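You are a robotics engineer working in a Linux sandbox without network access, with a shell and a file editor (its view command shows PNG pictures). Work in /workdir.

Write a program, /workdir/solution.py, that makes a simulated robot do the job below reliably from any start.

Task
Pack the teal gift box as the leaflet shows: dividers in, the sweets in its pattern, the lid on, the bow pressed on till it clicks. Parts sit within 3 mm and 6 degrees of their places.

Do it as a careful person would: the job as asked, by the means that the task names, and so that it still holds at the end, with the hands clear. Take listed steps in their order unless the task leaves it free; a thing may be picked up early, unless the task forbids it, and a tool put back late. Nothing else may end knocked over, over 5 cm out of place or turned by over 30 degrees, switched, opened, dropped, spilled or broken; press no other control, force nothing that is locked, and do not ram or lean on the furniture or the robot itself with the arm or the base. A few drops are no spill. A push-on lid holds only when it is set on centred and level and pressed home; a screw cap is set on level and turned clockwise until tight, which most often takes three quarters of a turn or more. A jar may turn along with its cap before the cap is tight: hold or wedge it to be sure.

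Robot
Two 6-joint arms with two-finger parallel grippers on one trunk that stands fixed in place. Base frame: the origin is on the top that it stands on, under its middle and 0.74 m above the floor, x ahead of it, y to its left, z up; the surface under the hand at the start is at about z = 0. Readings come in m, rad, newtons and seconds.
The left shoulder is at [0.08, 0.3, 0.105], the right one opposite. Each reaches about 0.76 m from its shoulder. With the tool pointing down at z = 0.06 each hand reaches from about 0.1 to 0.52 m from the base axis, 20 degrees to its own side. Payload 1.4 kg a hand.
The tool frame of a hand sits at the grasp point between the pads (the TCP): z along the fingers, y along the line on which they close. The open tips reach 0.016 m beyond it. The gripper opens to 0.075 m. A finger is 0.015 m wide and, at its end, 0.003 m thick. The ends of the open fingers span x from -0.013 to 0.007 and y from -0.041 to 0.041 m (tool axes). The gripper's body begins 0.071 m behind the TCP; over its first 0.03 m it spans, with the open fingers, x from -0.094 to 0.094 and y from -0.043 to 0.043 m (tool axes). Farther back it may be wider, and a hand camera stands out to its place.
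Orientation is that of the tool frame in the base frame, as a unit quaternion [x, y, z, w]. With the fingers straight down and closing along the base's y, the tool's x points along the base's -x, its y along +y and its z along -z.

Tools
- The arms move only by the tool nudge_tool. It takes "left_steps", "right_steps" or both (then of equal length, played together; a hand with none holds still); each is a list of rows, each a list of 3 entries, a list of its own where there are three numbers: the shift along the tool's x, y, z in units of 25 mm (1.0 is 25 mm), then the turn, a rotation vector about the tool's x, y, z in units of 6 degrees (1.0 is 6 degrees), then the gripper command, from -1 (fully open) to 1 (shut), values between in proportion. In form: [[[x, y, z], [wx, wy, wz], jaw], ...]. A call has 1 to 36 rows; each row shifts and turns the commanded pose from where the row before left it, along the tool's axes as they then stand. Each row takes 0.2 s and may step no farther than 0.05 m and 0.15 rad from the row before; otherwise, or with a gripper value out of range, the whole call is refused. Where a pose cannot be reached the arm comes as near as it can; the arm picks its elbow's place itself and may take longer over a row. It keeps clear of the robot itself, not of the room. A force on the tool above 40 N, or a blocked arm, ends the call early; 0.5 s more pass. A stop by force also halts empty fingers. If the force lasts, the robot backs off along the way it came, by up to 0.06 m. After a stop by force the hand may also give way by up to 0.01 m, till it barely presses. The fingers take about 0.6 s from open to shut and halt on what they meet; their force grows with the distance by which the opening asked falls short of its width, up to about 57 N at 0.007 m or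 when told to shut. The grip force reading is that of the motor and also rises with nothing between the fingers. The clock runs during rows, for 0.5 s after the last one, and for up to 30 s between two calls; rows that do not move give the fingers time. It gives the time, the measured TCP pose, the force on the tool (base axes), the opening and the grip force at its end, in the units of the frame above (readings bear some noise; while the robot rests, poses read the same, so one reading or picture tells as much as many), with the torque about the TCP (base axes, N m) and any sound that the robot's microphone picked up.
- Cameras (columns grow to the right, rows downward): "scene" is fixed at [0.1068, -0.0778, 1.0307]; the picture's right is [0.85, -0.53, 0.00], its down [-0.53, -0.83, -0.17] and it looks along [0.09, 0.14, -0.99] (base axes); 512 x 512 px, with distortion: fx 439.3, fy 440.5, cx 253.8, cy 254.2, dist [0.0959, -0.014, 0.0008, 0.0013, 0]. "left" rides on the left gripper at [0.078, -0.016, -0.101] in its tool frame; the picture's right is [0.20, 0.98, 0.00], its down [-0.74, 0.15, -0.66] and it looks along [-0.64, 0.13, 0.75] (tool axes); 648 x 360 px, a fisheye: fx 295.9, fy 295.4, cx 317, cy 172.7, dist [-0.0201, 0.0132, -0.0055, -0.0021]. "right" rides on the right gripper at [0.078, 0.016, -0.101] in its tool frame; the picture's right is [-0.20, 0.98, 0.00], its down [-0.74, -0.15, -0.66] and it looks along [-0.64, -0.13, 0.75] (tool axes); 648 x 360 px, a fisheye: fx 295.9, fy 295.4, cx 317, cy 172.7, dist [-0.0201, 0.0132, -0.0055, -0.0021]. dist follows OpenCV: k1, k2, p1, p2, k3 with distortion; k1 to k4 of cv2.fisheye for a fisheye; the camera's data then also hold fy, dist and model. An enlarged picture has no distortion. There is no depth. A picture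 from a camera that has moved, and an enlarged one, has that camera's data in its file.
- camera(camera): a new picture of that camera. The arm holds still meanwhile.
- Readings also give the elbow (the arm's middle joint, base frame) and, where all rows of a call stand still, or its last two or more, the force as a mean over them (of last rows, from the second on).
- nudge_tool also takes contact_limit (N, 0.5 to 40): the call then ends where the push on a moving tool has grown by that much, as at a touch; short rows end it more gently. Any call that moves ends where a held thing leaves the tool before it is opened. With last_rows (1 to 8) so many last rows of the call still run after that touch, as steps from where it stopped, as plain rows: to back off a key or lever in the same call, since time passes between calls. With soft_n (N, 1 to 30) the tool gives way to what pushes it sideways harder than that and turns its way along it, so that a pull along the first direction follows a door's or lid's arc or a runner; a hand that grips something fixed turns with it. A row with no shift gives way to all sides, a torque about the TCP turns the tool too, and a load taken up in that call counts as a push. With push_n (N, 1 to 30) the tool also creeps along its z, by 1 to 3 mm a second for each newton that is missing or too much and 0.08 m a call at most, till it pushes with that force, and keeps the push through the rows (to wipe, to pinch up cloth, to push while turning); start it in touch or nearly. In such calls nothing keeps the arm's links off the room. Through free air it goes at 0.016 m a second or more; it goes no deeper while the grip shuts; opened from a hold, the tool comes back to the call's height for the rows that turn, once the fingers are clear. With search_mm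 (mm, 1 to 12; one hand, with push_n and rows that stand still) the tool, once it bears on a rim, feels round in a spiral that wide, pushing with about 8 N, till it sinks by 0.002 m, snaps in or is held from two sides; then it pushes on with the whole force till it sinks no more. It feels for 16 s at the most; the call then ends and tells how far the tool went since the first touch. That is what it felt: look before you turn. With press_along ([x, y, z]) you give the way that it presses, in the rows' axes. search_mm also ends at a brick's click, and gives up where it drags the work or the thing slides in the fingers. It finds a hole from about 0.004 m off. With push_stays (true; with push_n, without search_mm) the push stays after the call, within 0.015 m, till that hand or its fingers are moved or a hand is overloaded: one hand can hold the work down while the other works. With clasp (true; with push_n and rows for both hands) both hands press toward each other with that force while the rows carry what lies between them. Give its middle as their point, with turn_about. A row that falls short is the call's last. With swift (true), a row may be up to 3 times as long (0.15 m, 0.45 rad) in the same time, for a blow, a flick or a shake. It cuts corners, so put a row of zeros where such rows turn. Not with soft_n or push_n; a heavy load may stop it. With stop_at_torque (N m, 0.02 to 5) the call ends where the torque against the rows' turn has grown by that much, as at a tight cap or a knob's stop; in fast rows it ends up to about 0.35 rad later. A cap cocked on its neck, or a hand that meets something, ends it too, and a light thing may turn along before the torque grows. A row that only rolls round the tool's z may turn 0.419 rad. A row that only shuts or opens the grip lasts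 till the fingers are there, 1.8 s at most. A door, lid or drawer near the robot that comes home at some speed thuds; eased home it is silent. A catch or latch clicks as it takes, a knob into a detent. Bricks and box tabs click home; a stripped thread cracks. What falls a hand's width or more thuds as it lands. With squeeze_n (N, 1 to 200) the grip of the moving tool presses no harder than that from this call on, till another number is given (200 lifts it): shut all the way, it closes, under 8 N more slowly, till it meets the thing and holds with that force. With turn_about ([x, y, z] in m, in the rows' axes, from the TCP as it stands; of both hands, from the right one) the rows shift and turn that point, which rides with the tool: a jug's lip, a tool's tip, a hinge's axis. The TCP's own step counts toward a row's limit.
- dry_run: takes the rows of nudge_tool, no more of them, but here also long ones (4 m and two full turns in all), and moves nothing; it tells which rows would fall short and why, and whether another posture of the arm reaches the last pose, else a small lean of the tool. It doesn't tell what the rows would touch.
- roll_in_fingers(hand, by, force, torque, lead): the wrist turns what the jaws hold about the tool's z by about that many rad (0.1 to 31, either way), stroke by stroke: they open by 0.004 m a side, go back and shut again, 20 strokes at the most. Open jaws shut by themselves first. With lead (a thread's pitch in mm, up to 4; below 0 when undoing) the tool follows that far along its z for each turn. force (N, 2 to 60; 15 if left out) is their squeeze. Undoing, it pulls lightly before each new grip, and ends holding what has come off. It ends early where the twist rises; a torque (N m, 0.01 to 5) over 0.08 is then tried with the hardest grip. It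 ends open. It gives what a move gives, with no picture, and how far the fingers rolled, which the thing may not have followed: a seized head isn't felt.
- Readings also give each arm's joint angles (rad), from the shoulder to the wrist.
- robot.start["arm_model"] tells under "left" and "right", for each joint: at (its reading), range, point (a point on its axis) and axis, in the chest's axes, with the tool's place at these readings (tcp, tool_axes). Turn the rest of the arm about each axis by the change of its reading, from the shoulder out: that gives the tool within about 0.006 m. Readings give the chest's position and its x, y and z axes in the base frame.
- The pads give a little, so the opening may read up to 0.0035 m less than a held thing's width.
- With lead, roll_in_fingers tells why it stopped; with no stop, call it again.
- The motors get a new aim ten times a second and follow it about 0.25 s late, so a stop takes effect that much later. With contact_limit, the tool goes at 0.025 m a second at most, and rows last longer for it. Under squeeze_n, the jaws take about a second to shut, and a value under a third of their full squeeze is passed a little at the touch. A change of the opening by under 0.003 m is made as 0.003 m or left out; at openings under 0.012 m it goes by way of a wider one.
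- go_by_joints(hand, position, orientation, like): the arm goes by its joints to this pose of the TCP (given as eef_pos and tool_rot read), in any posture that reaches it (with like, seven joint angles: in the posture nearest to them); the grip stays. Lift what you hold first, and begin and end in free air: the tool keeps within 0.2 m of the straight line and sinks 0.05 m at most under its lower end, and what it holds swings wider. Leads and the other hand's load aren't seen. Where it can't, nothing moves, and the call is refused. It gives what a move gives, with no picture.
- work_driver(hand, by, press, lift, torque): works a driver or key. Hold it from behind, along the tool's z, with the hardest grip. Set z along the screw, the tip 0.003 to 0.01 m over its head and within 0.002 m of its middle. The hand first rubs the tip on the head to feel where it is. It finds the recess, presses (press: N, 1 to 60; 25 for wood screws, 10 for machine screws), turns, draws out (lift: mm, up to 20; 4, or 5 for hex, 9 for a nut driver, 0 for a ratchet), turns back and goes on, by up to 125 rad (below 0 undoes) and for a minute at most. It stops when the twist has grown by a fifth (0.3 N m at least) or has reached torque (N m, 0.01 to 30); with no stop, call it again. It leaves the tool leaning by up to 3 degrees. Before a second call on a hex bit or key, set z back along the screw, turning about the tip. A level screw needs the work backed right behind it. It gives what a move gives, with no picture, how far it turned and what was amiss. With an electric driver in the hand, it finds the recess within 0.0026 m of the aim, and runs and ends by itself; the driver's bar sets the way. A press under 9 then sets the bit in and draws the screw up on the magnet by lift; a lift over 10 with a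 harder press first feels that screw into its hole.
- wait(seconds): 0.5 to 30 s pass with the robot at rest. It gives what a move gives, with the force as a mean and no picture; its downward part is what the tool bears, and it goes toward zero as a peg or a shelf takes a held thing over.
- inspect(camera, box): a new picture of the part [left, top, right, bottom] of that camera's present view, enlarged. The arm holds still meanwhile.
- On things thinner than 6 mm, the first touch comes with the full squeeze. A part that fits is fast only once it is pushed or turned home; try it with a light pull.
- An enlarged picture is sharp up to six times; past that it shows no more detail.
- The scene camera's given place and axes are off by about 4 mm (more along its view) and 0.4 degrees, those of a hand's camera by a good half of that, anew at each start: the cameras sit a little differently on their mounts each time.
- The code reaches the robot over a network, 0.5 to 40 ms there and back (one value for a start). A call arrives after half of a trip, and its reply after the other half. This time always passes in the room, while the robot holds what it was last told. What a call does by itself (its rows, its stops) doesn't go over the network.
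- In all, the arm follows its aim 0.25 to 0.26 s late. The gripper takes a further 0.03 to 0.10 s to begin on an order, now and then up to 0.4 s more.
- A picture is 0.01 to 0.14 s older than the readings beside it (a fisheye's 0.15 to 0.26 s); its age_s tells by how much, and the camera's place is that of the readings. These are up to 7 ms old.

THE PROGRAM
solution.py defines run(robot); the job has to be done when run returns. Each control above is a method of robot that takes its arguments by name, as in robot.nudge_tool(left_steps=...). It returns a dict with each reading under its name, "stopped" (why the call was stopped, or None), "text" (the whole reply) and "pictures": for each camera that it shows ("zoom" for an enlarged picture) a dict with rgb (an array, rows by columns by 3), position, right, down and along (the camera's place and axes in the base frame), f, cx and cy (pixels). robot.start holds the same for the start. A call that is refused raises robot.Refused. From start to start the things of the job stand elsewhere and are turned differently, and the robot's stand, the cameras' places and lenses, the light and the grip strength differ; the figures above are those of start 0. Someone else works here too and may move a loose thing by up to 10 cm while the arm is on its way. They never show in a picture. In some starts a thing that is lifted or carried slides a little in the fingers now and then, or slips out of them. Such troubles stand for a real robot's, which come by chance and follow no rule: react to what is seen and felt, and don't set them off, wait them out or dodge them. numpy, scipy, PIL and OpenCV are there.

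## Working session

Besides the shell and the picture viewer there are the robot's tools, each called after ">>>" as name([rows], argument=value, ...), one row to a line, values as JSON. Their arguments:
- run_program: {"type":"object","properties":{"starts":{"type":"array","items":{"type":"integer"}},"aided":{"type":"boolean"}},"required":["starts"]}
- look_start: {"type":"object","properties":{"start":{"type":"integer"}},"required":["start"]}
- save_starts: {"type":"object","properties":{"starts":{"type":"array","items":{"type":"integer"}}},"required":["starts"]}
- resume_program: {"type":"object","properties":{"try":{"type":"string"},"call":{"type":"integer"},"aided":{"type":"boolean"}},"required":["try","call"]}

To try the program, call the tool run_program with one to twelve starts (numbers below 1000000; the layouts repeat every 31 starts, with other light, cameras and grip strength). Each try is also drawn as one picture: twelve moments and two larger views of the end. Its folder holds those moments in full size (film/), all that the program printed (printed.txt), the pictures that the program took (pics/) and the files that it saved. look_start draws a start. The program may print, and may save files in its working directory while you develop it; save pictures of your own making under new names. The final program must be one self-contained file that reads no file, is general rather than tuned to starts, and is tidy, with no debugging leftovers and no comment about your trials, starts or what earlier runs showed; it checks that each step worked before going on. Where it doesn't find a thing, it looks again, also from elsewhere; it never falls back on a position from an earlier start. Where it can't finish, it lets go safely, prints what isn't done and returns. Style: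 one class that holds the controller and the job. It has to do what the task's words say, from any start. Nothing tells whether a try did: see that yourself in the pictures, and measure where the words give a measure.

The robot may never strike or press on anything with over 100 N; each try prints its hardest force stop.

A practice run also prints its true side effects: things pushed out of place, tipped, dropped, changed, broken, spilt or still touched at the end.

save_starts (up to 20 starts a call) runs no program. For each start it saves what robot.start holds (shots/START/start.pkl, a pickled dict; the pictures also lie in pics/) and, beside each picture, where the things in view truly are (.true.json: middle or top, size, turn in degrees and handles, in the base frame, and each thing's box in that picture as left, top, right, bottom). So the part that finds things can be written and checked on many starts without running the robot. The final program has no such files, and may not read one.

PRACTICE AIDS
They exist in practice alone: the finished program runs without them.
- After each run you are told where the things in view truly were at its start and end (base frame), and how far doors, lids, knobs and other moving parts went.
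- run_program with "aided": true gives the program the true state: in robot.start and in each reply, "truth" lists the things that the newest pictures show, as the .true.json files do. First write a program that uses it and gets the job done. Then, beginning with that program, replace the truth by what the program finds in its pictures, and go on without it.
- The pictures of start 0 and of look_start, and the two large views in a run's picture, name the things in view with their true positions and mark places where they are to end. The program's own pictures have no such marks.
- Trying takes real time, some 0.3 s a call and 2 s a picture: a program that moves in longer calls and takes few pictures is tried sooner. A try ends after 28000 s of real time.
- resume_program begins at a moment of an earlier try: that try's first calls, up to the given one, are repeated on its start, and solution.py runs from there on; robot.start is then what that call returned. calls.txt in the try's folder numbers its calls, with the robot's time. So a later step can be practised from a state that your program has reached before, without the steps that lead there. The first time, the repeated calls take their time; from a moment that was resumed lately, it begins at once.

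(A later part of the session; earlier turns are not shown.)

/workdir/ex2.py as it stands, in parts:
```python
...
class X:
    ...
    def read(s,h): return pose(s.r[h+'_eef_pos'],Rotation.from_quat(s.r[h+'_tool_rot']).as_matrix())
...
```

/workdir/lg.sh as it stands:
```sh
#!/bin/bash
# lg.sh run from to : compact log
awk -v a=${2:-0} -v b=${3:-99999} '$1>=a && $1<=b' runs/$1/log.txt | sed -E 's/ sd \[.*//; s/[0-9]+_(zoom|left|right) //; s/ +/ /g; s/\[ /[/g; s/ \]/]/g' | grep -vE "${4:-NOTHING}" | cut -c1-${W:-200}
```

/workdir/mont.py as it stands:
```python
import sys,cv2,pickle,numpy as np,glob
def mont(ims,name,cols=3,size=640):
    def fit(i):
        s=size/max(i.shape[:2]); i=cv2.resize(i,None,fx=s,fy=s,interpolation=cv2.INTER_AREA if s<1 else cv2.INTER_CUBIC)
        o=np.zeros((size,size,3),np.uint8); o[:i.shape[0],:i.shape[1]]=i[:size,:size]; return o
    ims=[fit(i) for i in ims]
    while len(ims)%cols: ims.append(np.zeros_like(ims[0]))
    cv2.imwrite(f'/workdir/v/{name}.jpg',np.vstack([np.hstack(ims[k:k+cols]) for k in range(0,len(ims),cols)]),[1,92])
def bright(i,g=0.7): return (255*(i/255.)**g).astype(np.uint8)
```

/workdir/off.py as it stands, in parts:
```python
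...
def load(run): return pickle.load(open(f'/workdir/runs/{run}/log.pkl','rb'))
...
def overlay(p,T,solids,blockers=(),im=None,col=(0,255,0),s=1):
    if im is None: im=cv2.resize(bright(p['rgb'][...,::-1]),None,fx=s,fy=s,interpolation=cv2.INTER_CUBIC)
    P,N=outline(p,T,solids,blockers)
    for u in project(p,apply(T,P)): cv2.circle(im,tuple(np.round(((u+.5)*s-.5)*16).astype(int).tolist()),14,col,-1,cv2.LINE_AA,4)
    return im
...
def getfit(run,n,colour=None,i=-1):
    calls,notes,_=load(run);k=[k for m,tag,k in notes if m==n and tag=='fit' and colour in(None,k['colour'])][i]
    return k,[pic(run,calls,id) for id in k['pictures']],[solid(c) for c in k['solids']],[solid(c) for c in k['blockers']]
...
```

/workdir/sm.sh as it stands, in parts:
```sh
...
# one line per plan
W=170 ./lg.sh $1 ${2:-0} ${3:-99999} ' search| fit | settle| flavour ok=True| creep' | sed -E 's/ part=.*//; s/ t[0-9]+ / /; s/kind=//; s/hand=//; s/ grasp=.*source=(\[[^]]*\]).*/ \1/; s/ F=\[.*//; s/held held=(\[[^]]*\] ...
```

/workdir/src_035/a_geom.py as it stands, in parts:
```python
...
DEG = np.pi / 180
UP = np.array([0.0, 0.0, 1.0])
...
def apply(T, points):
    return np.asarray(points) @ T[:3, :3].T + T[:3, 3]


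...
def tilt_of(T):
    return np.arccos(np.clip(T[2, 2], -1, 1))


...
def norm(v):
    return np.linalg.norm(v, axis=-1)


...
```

>>> run_program(starts=[201,33,38], aided=true)

```text
start 201: the program ran to its end; ended at 1844 s after 702 calls; force stops 0; side effects: none; picture: runs/036_start201/film.png
truly, at the start (base frame, m): teal gift box middle [0.252, 0.186, 0.013], turned 88.0 degrees; long divider middle [0.143, 0.427, 0.017], turned -77.0 degrees; long divider middle [0.177, 0.434, 0.017], turned -77.0 degrees; short divider middle [0.211, 0.442, 0.017], turned -77.0 degrees; short divider middle [0.246, 0.45, 0.017], turned -77.0 degrees; short divider middle [0.28, 0.457, 0.017], turned -77.0 degrees; chocolate sweet middle [0.168, 0.02, 0.019], turned -89.0 degrees; chocolate sweet middle [0.168, -0.04, 0.019], turned -52.0 degrees; chocolate sweet middle [0.169, -0.1, 0.019], turned -15.0 degrees; chocolate sweet middle [0.17, -0.16, 0.019], turned 22.0 degrees; coconut sweet middle [0.228, 0.02, 0.019], turned -52.0 degrees; coconut sweet middle [0.228, -0.04, 0.019], turned -15.0 degrees; coconut sweet middle [0.229, -0.1, 0.019], turned 22.0 degrees; coconut sweet middle [0.23, -0.16, 0.019], turned 59.0 degrees; pink sweet middle [0.288, 0.021, 0.019], turned -15.0 degrees; pink sweet middle [0.288, -0.039, 0.019], turned 22.0 degrees
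truly, at the end (base frame, m): teal gift box middle [0.258, 0.181, 0.013], turned 88.0 degrees; long divider middle [0.282, 0.18, 0.014], turned 88.0 degrees; long divider middle [0.235, 0.181, 0.014], turned 88.0 degrees; short divider middle [0.257, 0.134, 0.014], turned 178.0 degrees; short divider middle [0.258, 0.18, 0.014], turned 178.0 degrees; short divider middle [0.292, 0.261, 0.027], turned -156.0 degrees; chocolate sweet middle [0.168, 0.02, 0.019], turned -89.0 degrees; chocolate sweet middle [0.168, -0.04, 0.019], turned -52.0 degrees; chocolate sweet middle [0.169, -0.1, 0.019], turned -15.0 degrees; chocolate sweet middle [0.17, -0.16, 0.019], turned 22.0 degrees; coconut sweet middle [0.228, 0.02, 0.019], turned -52.0 degrees; coconut sweet middle [0.228, -0.04, 0.019], turned -15.0 degrees; coconut sweet middle [0.229, -0.1, 0.019], turned 22.0 degrees; coconut sweet middle [0.23, -0.16, 0.019], turned 59.0 degrees; pink sweet middle [0.288, 0.021, 0.019], turned -15.0 degrees; pink sweet middle [0.288, -0.039, 0.019], turned 22.0 degrees
Not done: enough; short not packed
real 1873 s cpu 328

start 33: the program ran to its end; ended at 1537 s after 662 calls; force stops 0; side effects: none; picture: runs/036_start33/film.png
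truly, at the start (base frame, m): teal gift box middle [0.213, 0.071, 0.013], turned -168.0 degrees; long divider middle [0.32, 0.321, 0.017], turned -87.0 degrees; long divider middle [0.355, 0.323, 0.017], turned -87.0 degrees; short divider middle [0.39, 0.325, 0.017], turned -87.0 degrees; short divider middle [0.424, 0.327, 0.017], turned -87.0 degrees; short divider middle [0.459, 0.329, 0.017], turned -87.0 degrees; chocolate sweet middle [0.314, -0.169, 0.019], turned -80.0 degrees; chocolate sweet middle [0.324, -0.228, 0.019], turned -43.0 degrees; chocolate sweet middle [0.335, -0.287, 0.019], turned -6.0 degrees; chocolate sweet middle [0.345, -0.346, 0.019], turned 31.0 degrees; coconut sweet middle [0.373, -0.159, 0.019], turned -43.0 degrees; coconut sweet middle [0.384, -0.218, 0.019], turned -6.0 degrees; coconut sweet middle [0.394, -0.277, 0.019], turned 31.0 degrees; coconut sweet middle [0.404, -0.336, 0.019], turned 68.0 degrees; pink sweet middle [0.432, -0.148, 0.019], turned -6.0 degrees; pink sweet middle [0.443, -0.208, 0.019], turned 31.0 degrees
truly, at the end (base frame, m): teal gift box middle [0.206, 0.069, 0.013], turned -165.0 degrees; long divider middle [0.212, 0.047, 0.014], turned -165.0 degrees; long divider middle [0.2, 0.092, 0.014], turned -165.0 degrees; short divider middle [0.206, 0.069, 0.014], turned 105.0 degrees; short divider middle [0.16, 0.057, 0.014], turned 105.0 degrees; short divider middle [0.251, 0.082, 0.014], turned 105.0 degrees; chocolate sweet middle [0.314, -0.169, 0.019], turned -80.0 degrees; chocolate sweet middle [0.324, -0.228, 0.019], turned -43.0 degrees; chocolate sweet middle [0.335, -0.287, 0.019], turned -6.0 degrees; chocolate sweet middle [0.345, -0.346, 0.019], turned 31.0 degrees; coconut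 sweet middle [0.373, -0.159, 0.019], turned -43.0 degrees; coconut sweet middle [0.384, -0.218, 0.019], turned -6.0 degrees; coconut sweet middle [0.394, -0.277, 0.019], turned 31.0 degrees; coconut sweet middle [0.404, -0.336, 0.019], turned 68.0 degrees; pink sweet middle [0.432, -0.148, 0.019], turned -6.0 degrees; pink sweet middle [0.443, -0.208, 0.019], turned 31.0 degrees
The gift box is packed.
real 1581 s cpu 207

start 38: the program ran to its end; ended at 2169 s after 857 calls; force stops 0; side effects: none; picture: runs/036_start38/film.png
truly, at the start (base frame, m): teal gift box middle [0.228, 0.124, 0.013], turned 77.0 degrees; long divider middle [0.184, 0.367, 0.017], turned -87.0 degrees; long divider middle [0.219, 0.369, 0.017], turned -87.0 degrees; short divider middle [0.253, 0.371, 0.017], turned -87.0 degrees; short divider middle [0.288, 0.373, 0.017], turned -87.0 degrees; short divider middle [0.323, 0.375, 0.017], turned -87.0 degrees; chocolate sweet middle [0.239, -0.107, 0.019], turned -91.0 degrees; chocolate sweet middle [0.238, -0.167, 0.019], turned -54.0 degrees; chocolate sweet middle [0.237, -0.227, 0.019], turned -17.0 degrees; chocolate sweet middle [0.236, -0.287, 0.019], turned 20.0 degrees; coconut sweet middle [0.299, -0.108, 0.019], turned -54.0 degrees; coconut sweet middle [0.298, -0.168, 0.019], turned -17.0 degrees; coconut sweet middle [0.297, -0.228, 0.019], turned 20.0 degrees; coconut sweet middle [0.296, -0.288, 0.019], turned 57.0 degrees; pink sweet middle [0.359, -0.109, 0.019], turned -17.0 degrees; pink sweet middle [0.358, -0.169, 0.019], turned 20.0 degrees
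truly, at the end (base frame, m): teal gift box middle [0.229, 0.128, 0.013], turned 77.0 degrees; long divider middle [0.251, 0.123, 0.014], turned 77.0 degrees; long divider middle [0.206, 0.133, 0.014], turned 77.0 degrees; short divider middle [0.261, 0.112, 0.022], turned 77.0 degrees; short divider middle [0.264, 0.23, 0.022], turned -153.0 degrees; short divider middle [0.229, 0.128, 0.014], turned 167.0 degrees; chocolate sweet middle [0.239, -0.107, 0.019], turned -91.0 degrees; chocolate sweet middle [0.238, -0.167, 0.019], turned -54.0 degrees; chocolate sweet middle [0.237, -0.227, 0.019], turned -17.0 degrees; chocolate sweet middle [0.236, -0.287, 0.019], turned 20.0 degrees; coconut sweet middle [0.299, -0.108, 0.019], turned -54.0 degrees; coconut sweet middle [0.298, -0.168, 0.019], turned -17.0 degrees; coconut sweet middle [0.297, -0.228, 0.019], turned 20.0 degrees; coconut sweet middle [0.296, -0.288, 0.019], turned 57.0 degrees; pink sweet middle [0.359, -0.109, 0.019], turned -17.0 degrees; pink sweet middle [0.358, -0.169, 0.019], turned 20.0 degrees
Not done: enough; short not packed
real 2396 s cpu 308
```

```bash
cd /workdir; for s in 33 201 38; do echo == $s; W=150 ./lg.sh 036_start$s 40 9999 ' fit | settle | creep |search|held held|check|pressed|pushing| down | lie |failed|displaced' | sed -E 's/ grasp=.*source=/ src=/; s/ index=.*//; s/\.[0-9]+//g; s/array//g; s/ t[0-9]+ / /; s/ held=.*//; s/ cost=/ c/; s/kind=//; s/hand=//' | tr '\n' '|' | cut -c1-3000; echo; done
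```

```text
== 33
48 calibrated sighted=6 shift=[0. -0. -0 -0 -0 -0.]|48 plan long left c0 src=[317 320. 8.] [0. 0. 93]|59 grip opening=1 F=58|63 dropped at=[265 115 95] inbox=[63 33 95] t=[(([313., 179., 35.]), -126, 0)]|129 plan long left c0 src=[353. 319. 8.] [0. 0. 93.]|142 grip opening=1 F=57|168 plan long right c0 src=[205 92 9.] [0 -1 11]|178 grip opening=1 F=58|201 plan long right c0 src=[204 92. 9] [0 -1. 12]|209 grip opening=1 F=58|213 dropped at=[168 83 67] inbox=[-36 23 67] t=[(([295., 185., 33.]), -115, 83), (([210., 91., 23.]), -169, 7)]|278 plan long left c0 src=[299. 189. 8.] [0. 0. 63.]|291 edge c0 x=0 source=[299 181 32.] [61 -78 -97]|296 grip opening=17 F=7|304 near ok=False miss=[0 -0 -0 -0 -0 -0]|379 plan long right c0 src=[206 80 8.] [0. 0. 9]|395 grip opening=1 F=58|430 plan long left c0 src=[295. 181. 8.] [-0. -0. -114.]|443 edge c0 x=-18 source=[298 178 23] [44 -100 -84]|451 grip opening=17 F=9|461 near ok=True miss=[-0 -0 -1 -0 -0. 0]|463 grip opening=2 F=58|477 near ok=True miss=[0 -0 1 0. -0 0.]|479 grip opening=1 F=58|487 surprise value=80|551 plan short left c0 src=[385 326. 8.] [0. 0. 92]|562 grip opening=1 F=58|580 plan short left c0 src=[420 327 8.] [0. 0. 93]|590 grip opening=1 F=58|617 plan short left c0 src=[449 329 8.] [0. 0. 93]|627 grip opening=1 F=58|

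== 201
44 calibrated sighted=6 shift=[0. -0. 0. 0. 0. 0.]|44 plan long left c0 src=[183 432 8.] [0. 0. 102]|54 grip opening=2 F=54|58 dropped at=[216 379 96.] inbox=[192 45 96.] t=[(([189., 424., 21.]), -99, 104)]|120 plan long left c0 src=[195. 425. 8.] [0. 0. 81.]|133 edge c0 x=0 source=[203 422 24] [-80 -75 50]|138 grip opening=17 F=8|149 near ok=True miss=[-3 -2. -2 -0 0 0]|151 grip opening=2 F=54|165 near ok=True miss=[0 -1 0 0. -0. -0]|167 grip opening=2 F=54|199 plan long left c0 src=[150 425 8.] [0. 0. 102]|207 grip opening=2 F=54|228 plan short left c0 src=[253 448 8.] [0. 0. 102]|235 grip opening=2 F=54|256 plan short left c0 src=[218 440 8.] [0. 0. 102]|264 grip opening=2 F=54|285 plan short left c0 src=[287 455 8.] [0. 0. 102]|296 grip opening=2 F=54|300 dropped at=[262 243 94] inbox=[58 -0 95.] t=[(([290., 270., 27.]), -156, 93)]|362 plan short left c0 src=[301. 273. 8.] [0. 0. 24.]|376 edge c0 x=0 source=[292 275 26] [87 17 19]|386 grip opening=0 F=40|448 plan short left c0 src=[303. 265. 8.] [0. 0. 24.]|461 edge c0 x=-36 source=[294. 268 26] [87 16 19]|468 grip opening=0 F=0|532 plan short left c4 src=[303. 265. 8.] [0. 0. 24.]|545 edge c6 x=-36 source=[294 269 26] [87 16 19]|552 grip opening=0 F=27|616 plan short left c8 src=[303. 267. 8.] [0. 0. 24.]|630 edge c12 x=0 source=[293 270 26] [87 16 19]|638 grip opening=0 F=41|

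== 38
44 calibrated sighted=6 shift=[0 0. 0. -0. 0 -0.]|44 plan long left c0 src=[180 364 8.] [0. 0. 93]|55 grip opening=1 F=56|83 plan long left c0 src=[215 366 8.] [0. 0. 93]|90 grip opening=1 F=56|114 plan short left c0 src=[284 371 8.] [0. 0. 93]|126 grip opening=1 F=56|130 dropped at=[242. 162 95] inbox=[40 -8 95] t=[(([282., 198., 27.]), -153, 94)]|192 plan short left c0 src=[318 375. 8.] [0. 0. 93]|202 grip opening=1 F=55|223 plan short left c0 src=[248 369 8.] [0. 0. 93]|234 grip opening=1 F=56|383 plan short left c0 src=[225 367 8.] [0. 0. 93]|396 edge c0 x=0 source=[217 371 18] [86 91. 57]|406 grip opening=16 F=14|410 near ok=False miss=[108 413 17. 78 62 -104]|414 stopped why=stopped in row 24 (left hand): the held thing left the tool; the commanded pose is now the measured one text=['stopped in row 24 |480 plan short left c0 src=[289. 265. 8.] [0. 0. 6.]|494 edge c0 x=0 source=[291 281 2] [94 5 4]|562 plan short left c0 src=[287. 265. 8.] [0. 0. 6.]|576 edge c0 x=-36 source=[291 281 2] [94 5 4]|588 grip opening=17 F=8|599 near ok=True miss=[-1 0. -1 -0 0 -0]|601 grip opening=1 F=56|615 near ok=True miss=[-2 -2 2 -0 0 -0]|617 grip opening=0 F=38|689 plan short left c0 src=[281. 113. 8.] [-0. -0. -117.]|702 edge c0 x=-18 source=[268 112 24] [-43 92 -76]|710 grip opening=0 F=35|773 plan short left c0 src=[269. 113. 8.] [0. 0. 69.]|786 edge c0 x=-36 source=[256 114 24] [-47 87 -72]|793 grip opening=0 F=29|
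```

```bash
cd /workdir && W=130 ./lg.sh 036_start201 362 388; cat > t69.py <<'E'
exec(open('off.py').read())
ims=[]
for run,ns in (('036_start201',(376,383,148,158,164)),('036_start33',(301,)),('036_start38',(409,614,708))):
    calls,notes,_=load(run)
    for n in ns:
        m=max(m for m,t,k in notes if t=='fit' and m<=n and k['colour']=='gold')
        k,P,S,B=getfit(run,m,'gold');im=overlay(P[-1],k['fit']['pose'],S,B);cv2.putText(im,'%s %d %.2f'%(run[-3:],m,k['fit']['share']),(5,30),0,1,(255,255,255),2);ims.append(im)
mont(ims,'a',3,500)
E
python t69.py
```

```text
362 t844 search name=short looks=4 found=[]
362 t844 plan kind=short hand=left cost=0.086 grasp=[-9. 0. 22.8] [0. 180. 0.] source=[301. 273. 8.] [0. 0. 24.] index=[47. 0.]
366 t891 fit gold share 0.46 n 63 d [-4.4 -10.9 1.4] [-0.1 -0. -1.1]
367 t891 fit gold share 0.46 n 65 d [1.9 -0.3 0.9] [3. 0.2 -0.1]
367 t891 fit gold share 0.85 n 152 d [-2.8 11.4 -7.9] [-0.7 0.5 1.]
367 t891 fit gold share 0.74 n 129 d [-2.8 -11.1 7.7] [-1.8 -0.7 -1.5]
367 t891 lie upright=0.458 best=0.854
370 t902 fit gold share 0.71 n 133 d [-1.5 -2.7 19.7] [-38.2 0.1 2.]
370 t902 fit gold share 0.92 n 168 d [-2.6 12.2 -5.6] [2.4 1.1 0.9]
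370 t902 fit gold share 0.81 n 152 d [-2.1 -11.7 5.5] [2.3 -1.2 -0.6]
370 t902 lie upright=0.711 best=0.918
373 t914 fit gold share 0.76 n 125 d [-3.5 12.7 12.4] [43.7 -0.8 0.9]
373 t914 fit gold share 0.89 n 156 d [-2.9 11.2 -7.] [-1.7 0.7 1.6]
373 t914 fit gold share 0.74 n 135 d [-2. -11.6 7.] [-2. -0.1 -0.2]
373 t914 lie upright=0.762 best=0.886
374 t914 fit gold share 0.92 n 152 d [-0.2 -0.9 -1.4] [-4.1 -0.4 0.5]
376 t921 fit gold share 0.89 n 129 d [-0.4 0.3 0.2] [0.3 -0.2 -0.4]
376 t921 edge cost=0.055 x=0.0 source=[292.5 275.6 26.5] [87.4 17.2 19.6]
378 t928 fit gold share 0.85 n 114 d [-0.3 1.7 1.3] [-0.1 0.4 -0.9]
378 t928 settle miss=[0.2 -1. 1.6 -0.3 1.1 0.4] error=1.933
380 t931 fit gold share 0.86 n 113 d [0.1 0.2 -0.1] [-0.1 0.1 -0.1]
380 t931 settle miss=[0.3 -0.3 -0.6 0. -0.2 -0.1] error=0.656
381 t933 creep miss=[-0.5 0.5 -1.6]
382 t934 creep miss=[-0.4 0.5 -1.3]
383 t935 creep miss=[-0.4 0.2 -1.3]
385 t937 down miss=[-0. 0.5 -1.9] part=[292.7 274.4 28.1] [87.1 18.2 19.2] F=[0.5, -0.5, 1.5]
386 t938 grip opening=0.0 F=40.5 held=[-0.6 -0. 2.1] [0. 0.2 -0.]
388 t942 failed 
388 t942 search name=short looks=0 found=[]
```

View /workdir/v/a.jpg

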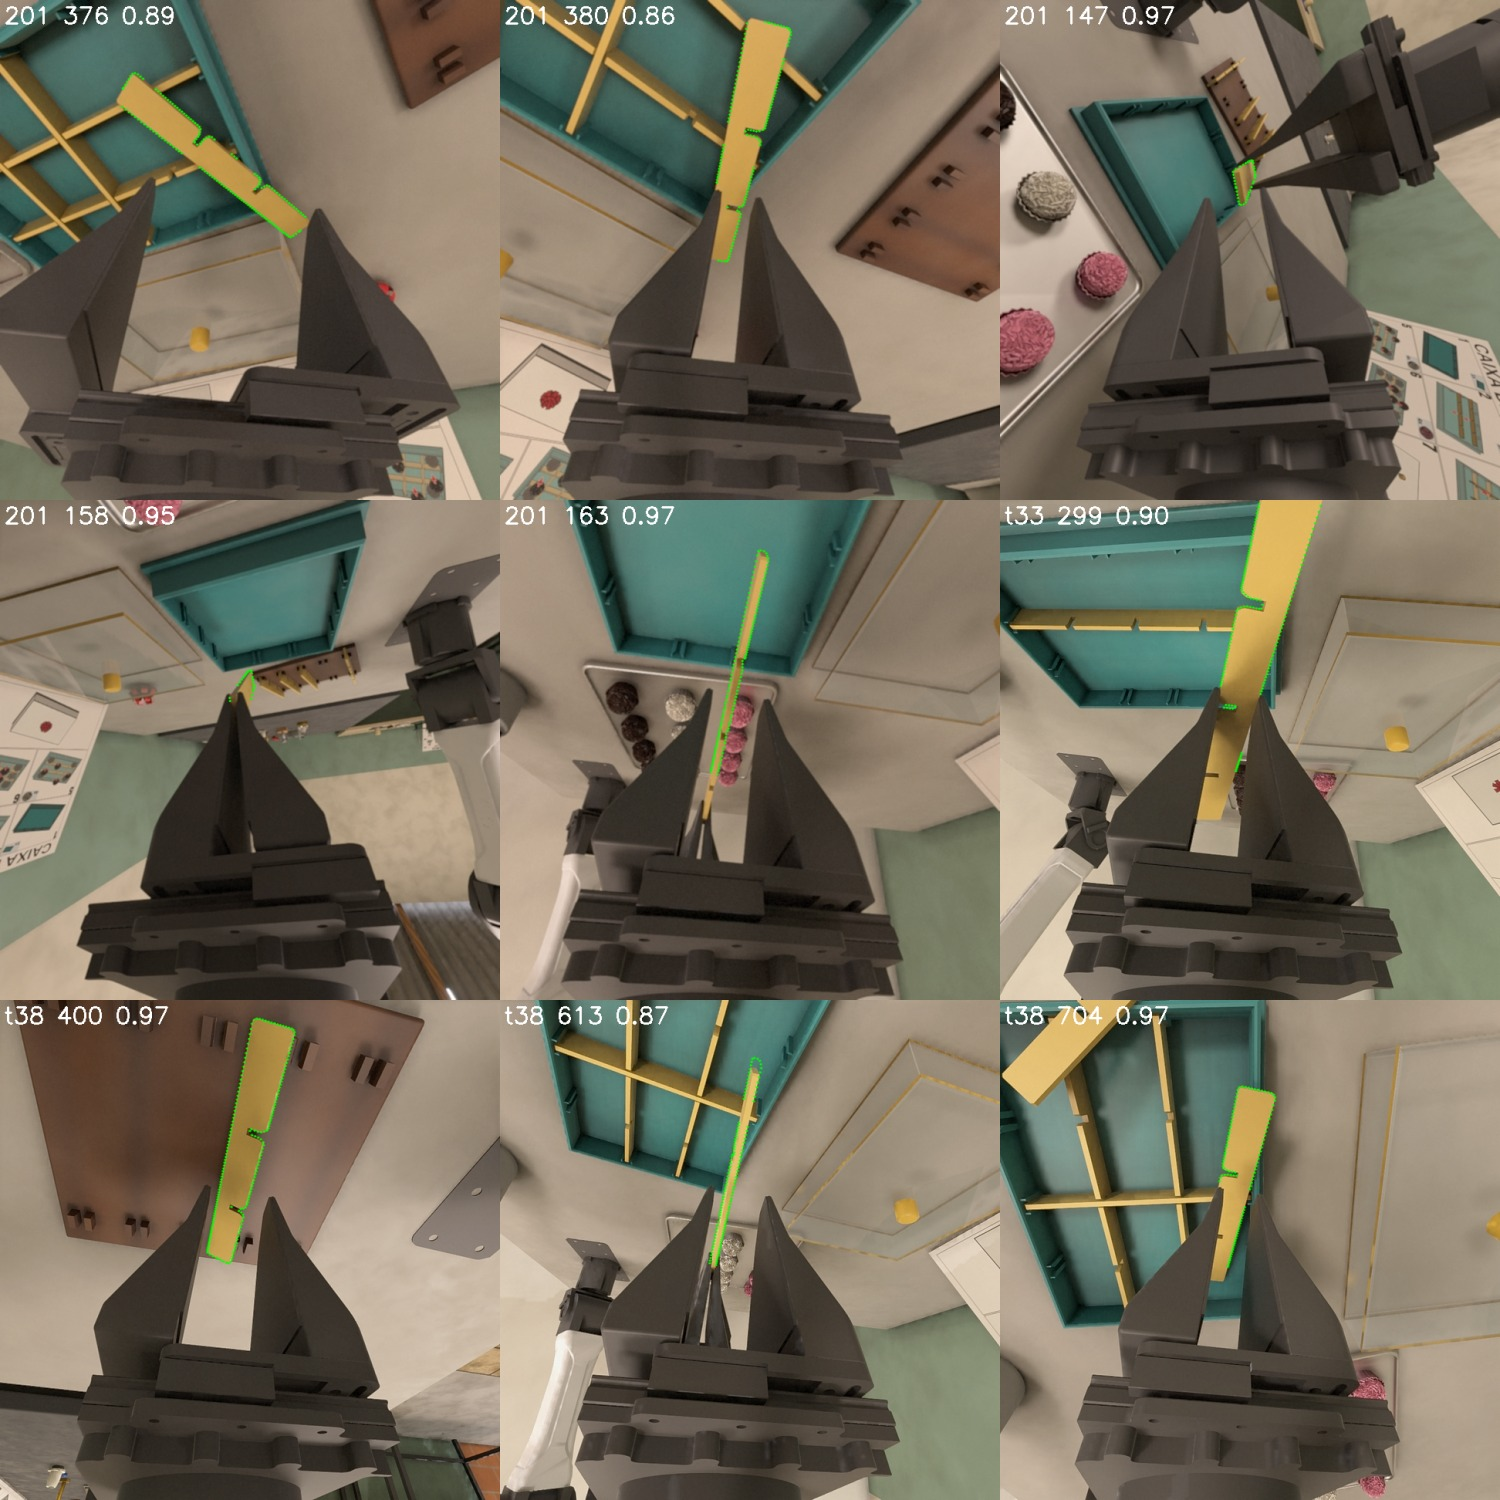

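```bash
cd /workdir && cat > t76.py <<'E'
exec(open('off.py').read())
for run in sys.argv[1:]:
    calls,notes,_=load(run);on=False
    for i,(n,tag,k) in enumerate(notes):
        if tag=='edge': on=True;cr=[]
        if on and tag=='creep': cr.append('%.1f/F%.0f'%(k['miss'][2],calls[n][2]['left_force'][2]))
        if on and tag=='down': d=k;nd=n
        if on and tag=='grip':
            on=False;T=d['part'];c=apply(T,UP*.009)
            tr=[t for m in range(nd,nd-8,-1) for t in calls[m][2].get('truth',[]) if 'divider' in t['name'] and norm(np.array(t['centre'])-c)<.02]
            tr2=[t for m in range(n+1,n+12) for t in calls[m][2].get('truth',[]) if 'divider' in t['name'] and t['tilt']>20]
            print(run[-3:],n,cr,'miss %.1f'%d['miss'][2],'est',c*1e3,'tilt %.0f pitch %.0f'%(tilt_of(T)/DEG,np.arcsin(T[2,0])/DEG),'true',tr and (np.array(tr[0]['centre'])*1e3,tr[0]['tilt']),'open %.1f'%k['opening'],'then',tr2 and (np.array(tr2[0]['centre'])*1e3,tr2[0]['tilt']))
E
python t76.py 036_start201 036_start33 036_start38; W=140 ./lg.sh 036_start33 129 170 'settle|creep|teal'; W=140 ./lg.sh 036_start33 299 304; W=140 ./lg.sh 036_start38 406 410;  W=140 ./lg.sh 036_start38 603 620
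```

```text
201 138 ['0.4/F1'] miss 0.3 est [196.1 425.   20.9] tilt 105 pitch 7 true (array([189., 424.,  21.]), 104) open 17.7 then (array([188., 426.,  51.]), 104)
201 386 ['-1.6/F4', '-1.3/F6', '-1.3/F6'] miss -1.9 est [296.3 266.2  28.3] tilt 88 pitch 0 true (array([290., 269.,  27.]), 93) open 0.0 then (array([292., 263.,  27.]), 93)
201 468 ['-0.1/F2'] miss 0.0 est [296.8 259.4  29.7] tilt 89 pitch 1 true (array([292., 263.,  27.]), 93) open 0.0 then (array([292., 263.,  27.]), 93)
201 552 ['0.2/F2'] miss 0.5 est [296.8 259.8  29.6] tilt 89 pitch 1 true (array([292., 263.,  27.]), 89) open 0.0 then (array([292., 264.,  27.]), 89)
201 638 ['-1.9/F6', '-1.8/F6', '-1.8/F5'] miss -2.1 est [297.4 261.4  28.1] tilt 89 pitch 0 true (array([291., 263.,  27.]), 93) open 0.0 then (array([292., 261.,  27.]), 93)
t33 296 ['-0.6/F2'] miss -0.6 est [291.3 184.8  33.4] tilt 84 pitch -10 true (array([295., 185.,  33.]), 83) open 17.7 then (array([295., 185.,  62.]), 83)
t33 451 ['0.7/F2'] miss 1.1 est [291.5 183.6  23.3] tilt 96 pitch 7 true (array([295., 183.,  23.]), 98) open 17.4 then (array([294., 184.,  52.]), 98)
t38 406 ['-0.7/F3', '-0.7/F5', '-0.7/F5'] miss -0.9 est [225.7 371.9  13.8] tilt 116 pitch 0 true (array([230., 370.,  13.]), 117) open 16.3 then (array([232., 370.,  42.]), 116)
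t38 588 ['-1.3/F6', '-1.2/F4', '-1.2/F5'] miss -1.6 est [292.3 272.6   1.4] tilt 95 pitch -0 true (array([296., 272.,   2.]), 90) open 17.4 then (array([296., 272.,  31.]), 90)
t38 710 ['-2.2/F6', '-2.1/F7', '-1.8/F7'] miss -2.9 est [276.7 109.1  24.1] tilt 92 pitch -14 true (array([280., 111.,  24.]), 91) open 0.0 then (array([274., 113.,  24.]), 90)
t38 793 ['-0.1/F2'] miss -0.3 est [265.8 111.9  24.1] tilt 90 pitch -14 true (array([268., 112.,  23.]), 90) open 0.0 then (array([263., 112.,  23.]), 90)
129 t288 search name=long looks=4 found=[]
129 t288 plan kind=long hand=left cost=0.298 grasp=[-35. 0. 22.8] [0. 180. 0.] source=[353. 319. 8.] [0. 0. 93.] index=[0. 23.5]
133 t334 fit gold share 0.85 n 201 d [6.7 1.2 -0.2] [0.4 -0.2 -0.]
136 t343 fit gold share 0.84 n 113 d [-0.2 0.3 0.3] [-0.4 0.1 0.2]
138 t347 fit gold share 0.85 n 115 d [-0.4 -0.4 -0.1] [-0.1 0. 0.]
141 t350 down miss=[-0.3 -0.7 0.3] part=[351.6 324.4 8.] [0.1 0. 93.2] F=[-0.5, -0.7, 0.0]
142 t351 grip opening=1.8 F=57.8 held=[0.7 0. -0.2] [0. -0.1 0.]
146 t361 fit gold share 0.97 n 73 d [0.8 -0.1 -0.1] [-0.2 0. 0.]
149 t365 fit gold share 0.97 n 73 d [-0. -0. -0.1] [-0. -0. 0.]
152 t368 fit gold share 0.97 n 73 d [0. -0. -0.1] [-0. -0. -0.]
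155 t371 fit gold share 0.97 n 73 d [0. -0. -0.1] [-0. -0. -0.]
155 t371 held held=[-35.1 -0. 22.7] [0.1 179.9 0.3] opening=1.8
160 t377 down miss=[-0.3 0.4 -2.4] F=[-1.0, 0.8, 0.2]
165 t387 fit gold share 0.99 n 201 d [0.4 0.7 1.5] [0.5 -1.4 -0.2]
165 t387 check miss=[0.6 0.1 4.] tilt=1.577 est [0.6 23.6 9.] true [-0.1 23.5 17.]
168 t393 fit gold share 0.94 n 176 d [-0.1 -0.1 0.] [0.1 -0.1 0.1]
168 t393 check miss=[0.5 0. 4.] tilt=1.679 est [0.5 23.5 9.] true [-0.1 23.5 17.]
168 t393 plan kind=long hand=right cost=0.217 grasp=[-35. 0. 22.8] [0. 180. 0.] source=[205.1 92.1 9.] [0.2 -1.7 11.9] index=-1
299 t718 fit gold share 0.90 n 128 d [0.5 0. 0.] [0.5 -0.5 0.1]
302 t732 fit gold share 0.93 n 39 d [2. 8.3 0.2] [-1.8 0.3 -5.9]
304 t735 fit gold share 0.44 n 17 d [0.4 0.3 -0.5] [-0.1 -0.2 -0.]
304 t735 near ok=False miss=[0.2 -0.5 -0.4 -0.1 -0.1 -0.2]
406 t854 grip opening=16.3 F=14.0 held=[0.5 0. 1.] [-0. -0.1 -0.]
410 t869 fit gold share 0.93 n 111 d [-0.3 -0.1 0.3] [1.2 0. 0.5]
410 t869 near ok=False miss=[108.7 413.4 17. 78.4 62.6 -104.2]
608 t1442 displaced slot=part share=0.25
608 t1442 fit gold share 0.79 n 19 d [-2.6 -0.1 -1.9] [0. -3.1 0.5]
611 t1457 fit gold share 0.91 n 124 d [1.7 -1.6 1.5] [-0.7 1.7 0.9]
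613 t1460 fit gold share 0.87 n 109 d [0. -3.7 0.5] [-0.1 0. 0.3]
615 t1463 fit gold share 0.84 n 103 d [0.3 -1.2 0.1] [0. 0.1 0.2]
615 t1463 near ok=True miss=[-2.7 -2.8 2.1 -0.3 0.2 -0.2]
617 t1466 grip opening=0.0 F=38.6 held=[0.5 0. 5.1] [0. -0. 0.]
```

```bash
cd /workdir && ls && wc -l src/*.py
```

```text
A.npy
D.pkl
Ts.pkl
a1.txt
a2.txt
bowfit.pkl
boxfits.pkl
build.py
bx0.py
dev.py
e1.py
e10.py
e11.py
e12.py
e13.py
e14.py
e15.py
e16.py
e17.py
e2.py
e3.py
e4.py
e5.py
e6.py
e7.py
e8.py
e9.py
ed.py
ev.py
ex2.py
exlib.py
items.pkl
kin.py
lay.py
lg.sh
m1.py
mont.py
odd.sh
odd2.sh
off.py
p1.py
p2.py
pics
runs
shots
sm.sh
solution.py
src
src_023
src_024
src_032
src_035
src_old
start0
t.py
t1.py
t10.py
t11.py
t12.py
t12b.py
t13.py
t14.py
t15.py
t16.py
t17.py
t18.py
t19.py
t2.py
t20.py
t21.py
t22.py
t23.py
t24.py
t25.py
t26.py
t27.py
t28.py
t29.py
t3.py
t30.py
t31.py
t32.py
t33.py
t34.py
t35.py
t36.py
t37.py
t38.py
t39.py
t4.py
t40.py
t41.py
t42.py
t43.py
t44.py
t45.py
t46.py
t47.py
t48.py
t49.py
t5.py
t50.py
t51.py
t52.py
t53.py
t54.py
t55.py
t56.py
t57.py
t58.py
t59.py
t6.py
t60.py
t61.py
t62.py
t63.py
t64.py
t65.py
t66.py
t67.py
t68.py
t69.py
t7.py
t70.py
t71.py
t72.py
t73.py
t74.py
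t75.py
t76.py
t8.py
t9.py
tr.py
v
views.pkl
   246 src/a_geom.py
   221 src/b_fit.py
    65 src/c_kin.py
    79 src/d_parts.py
   234 src/e_find.py
   399 src/f_robot.py
   853 src/g_job.py
  2097 total
```

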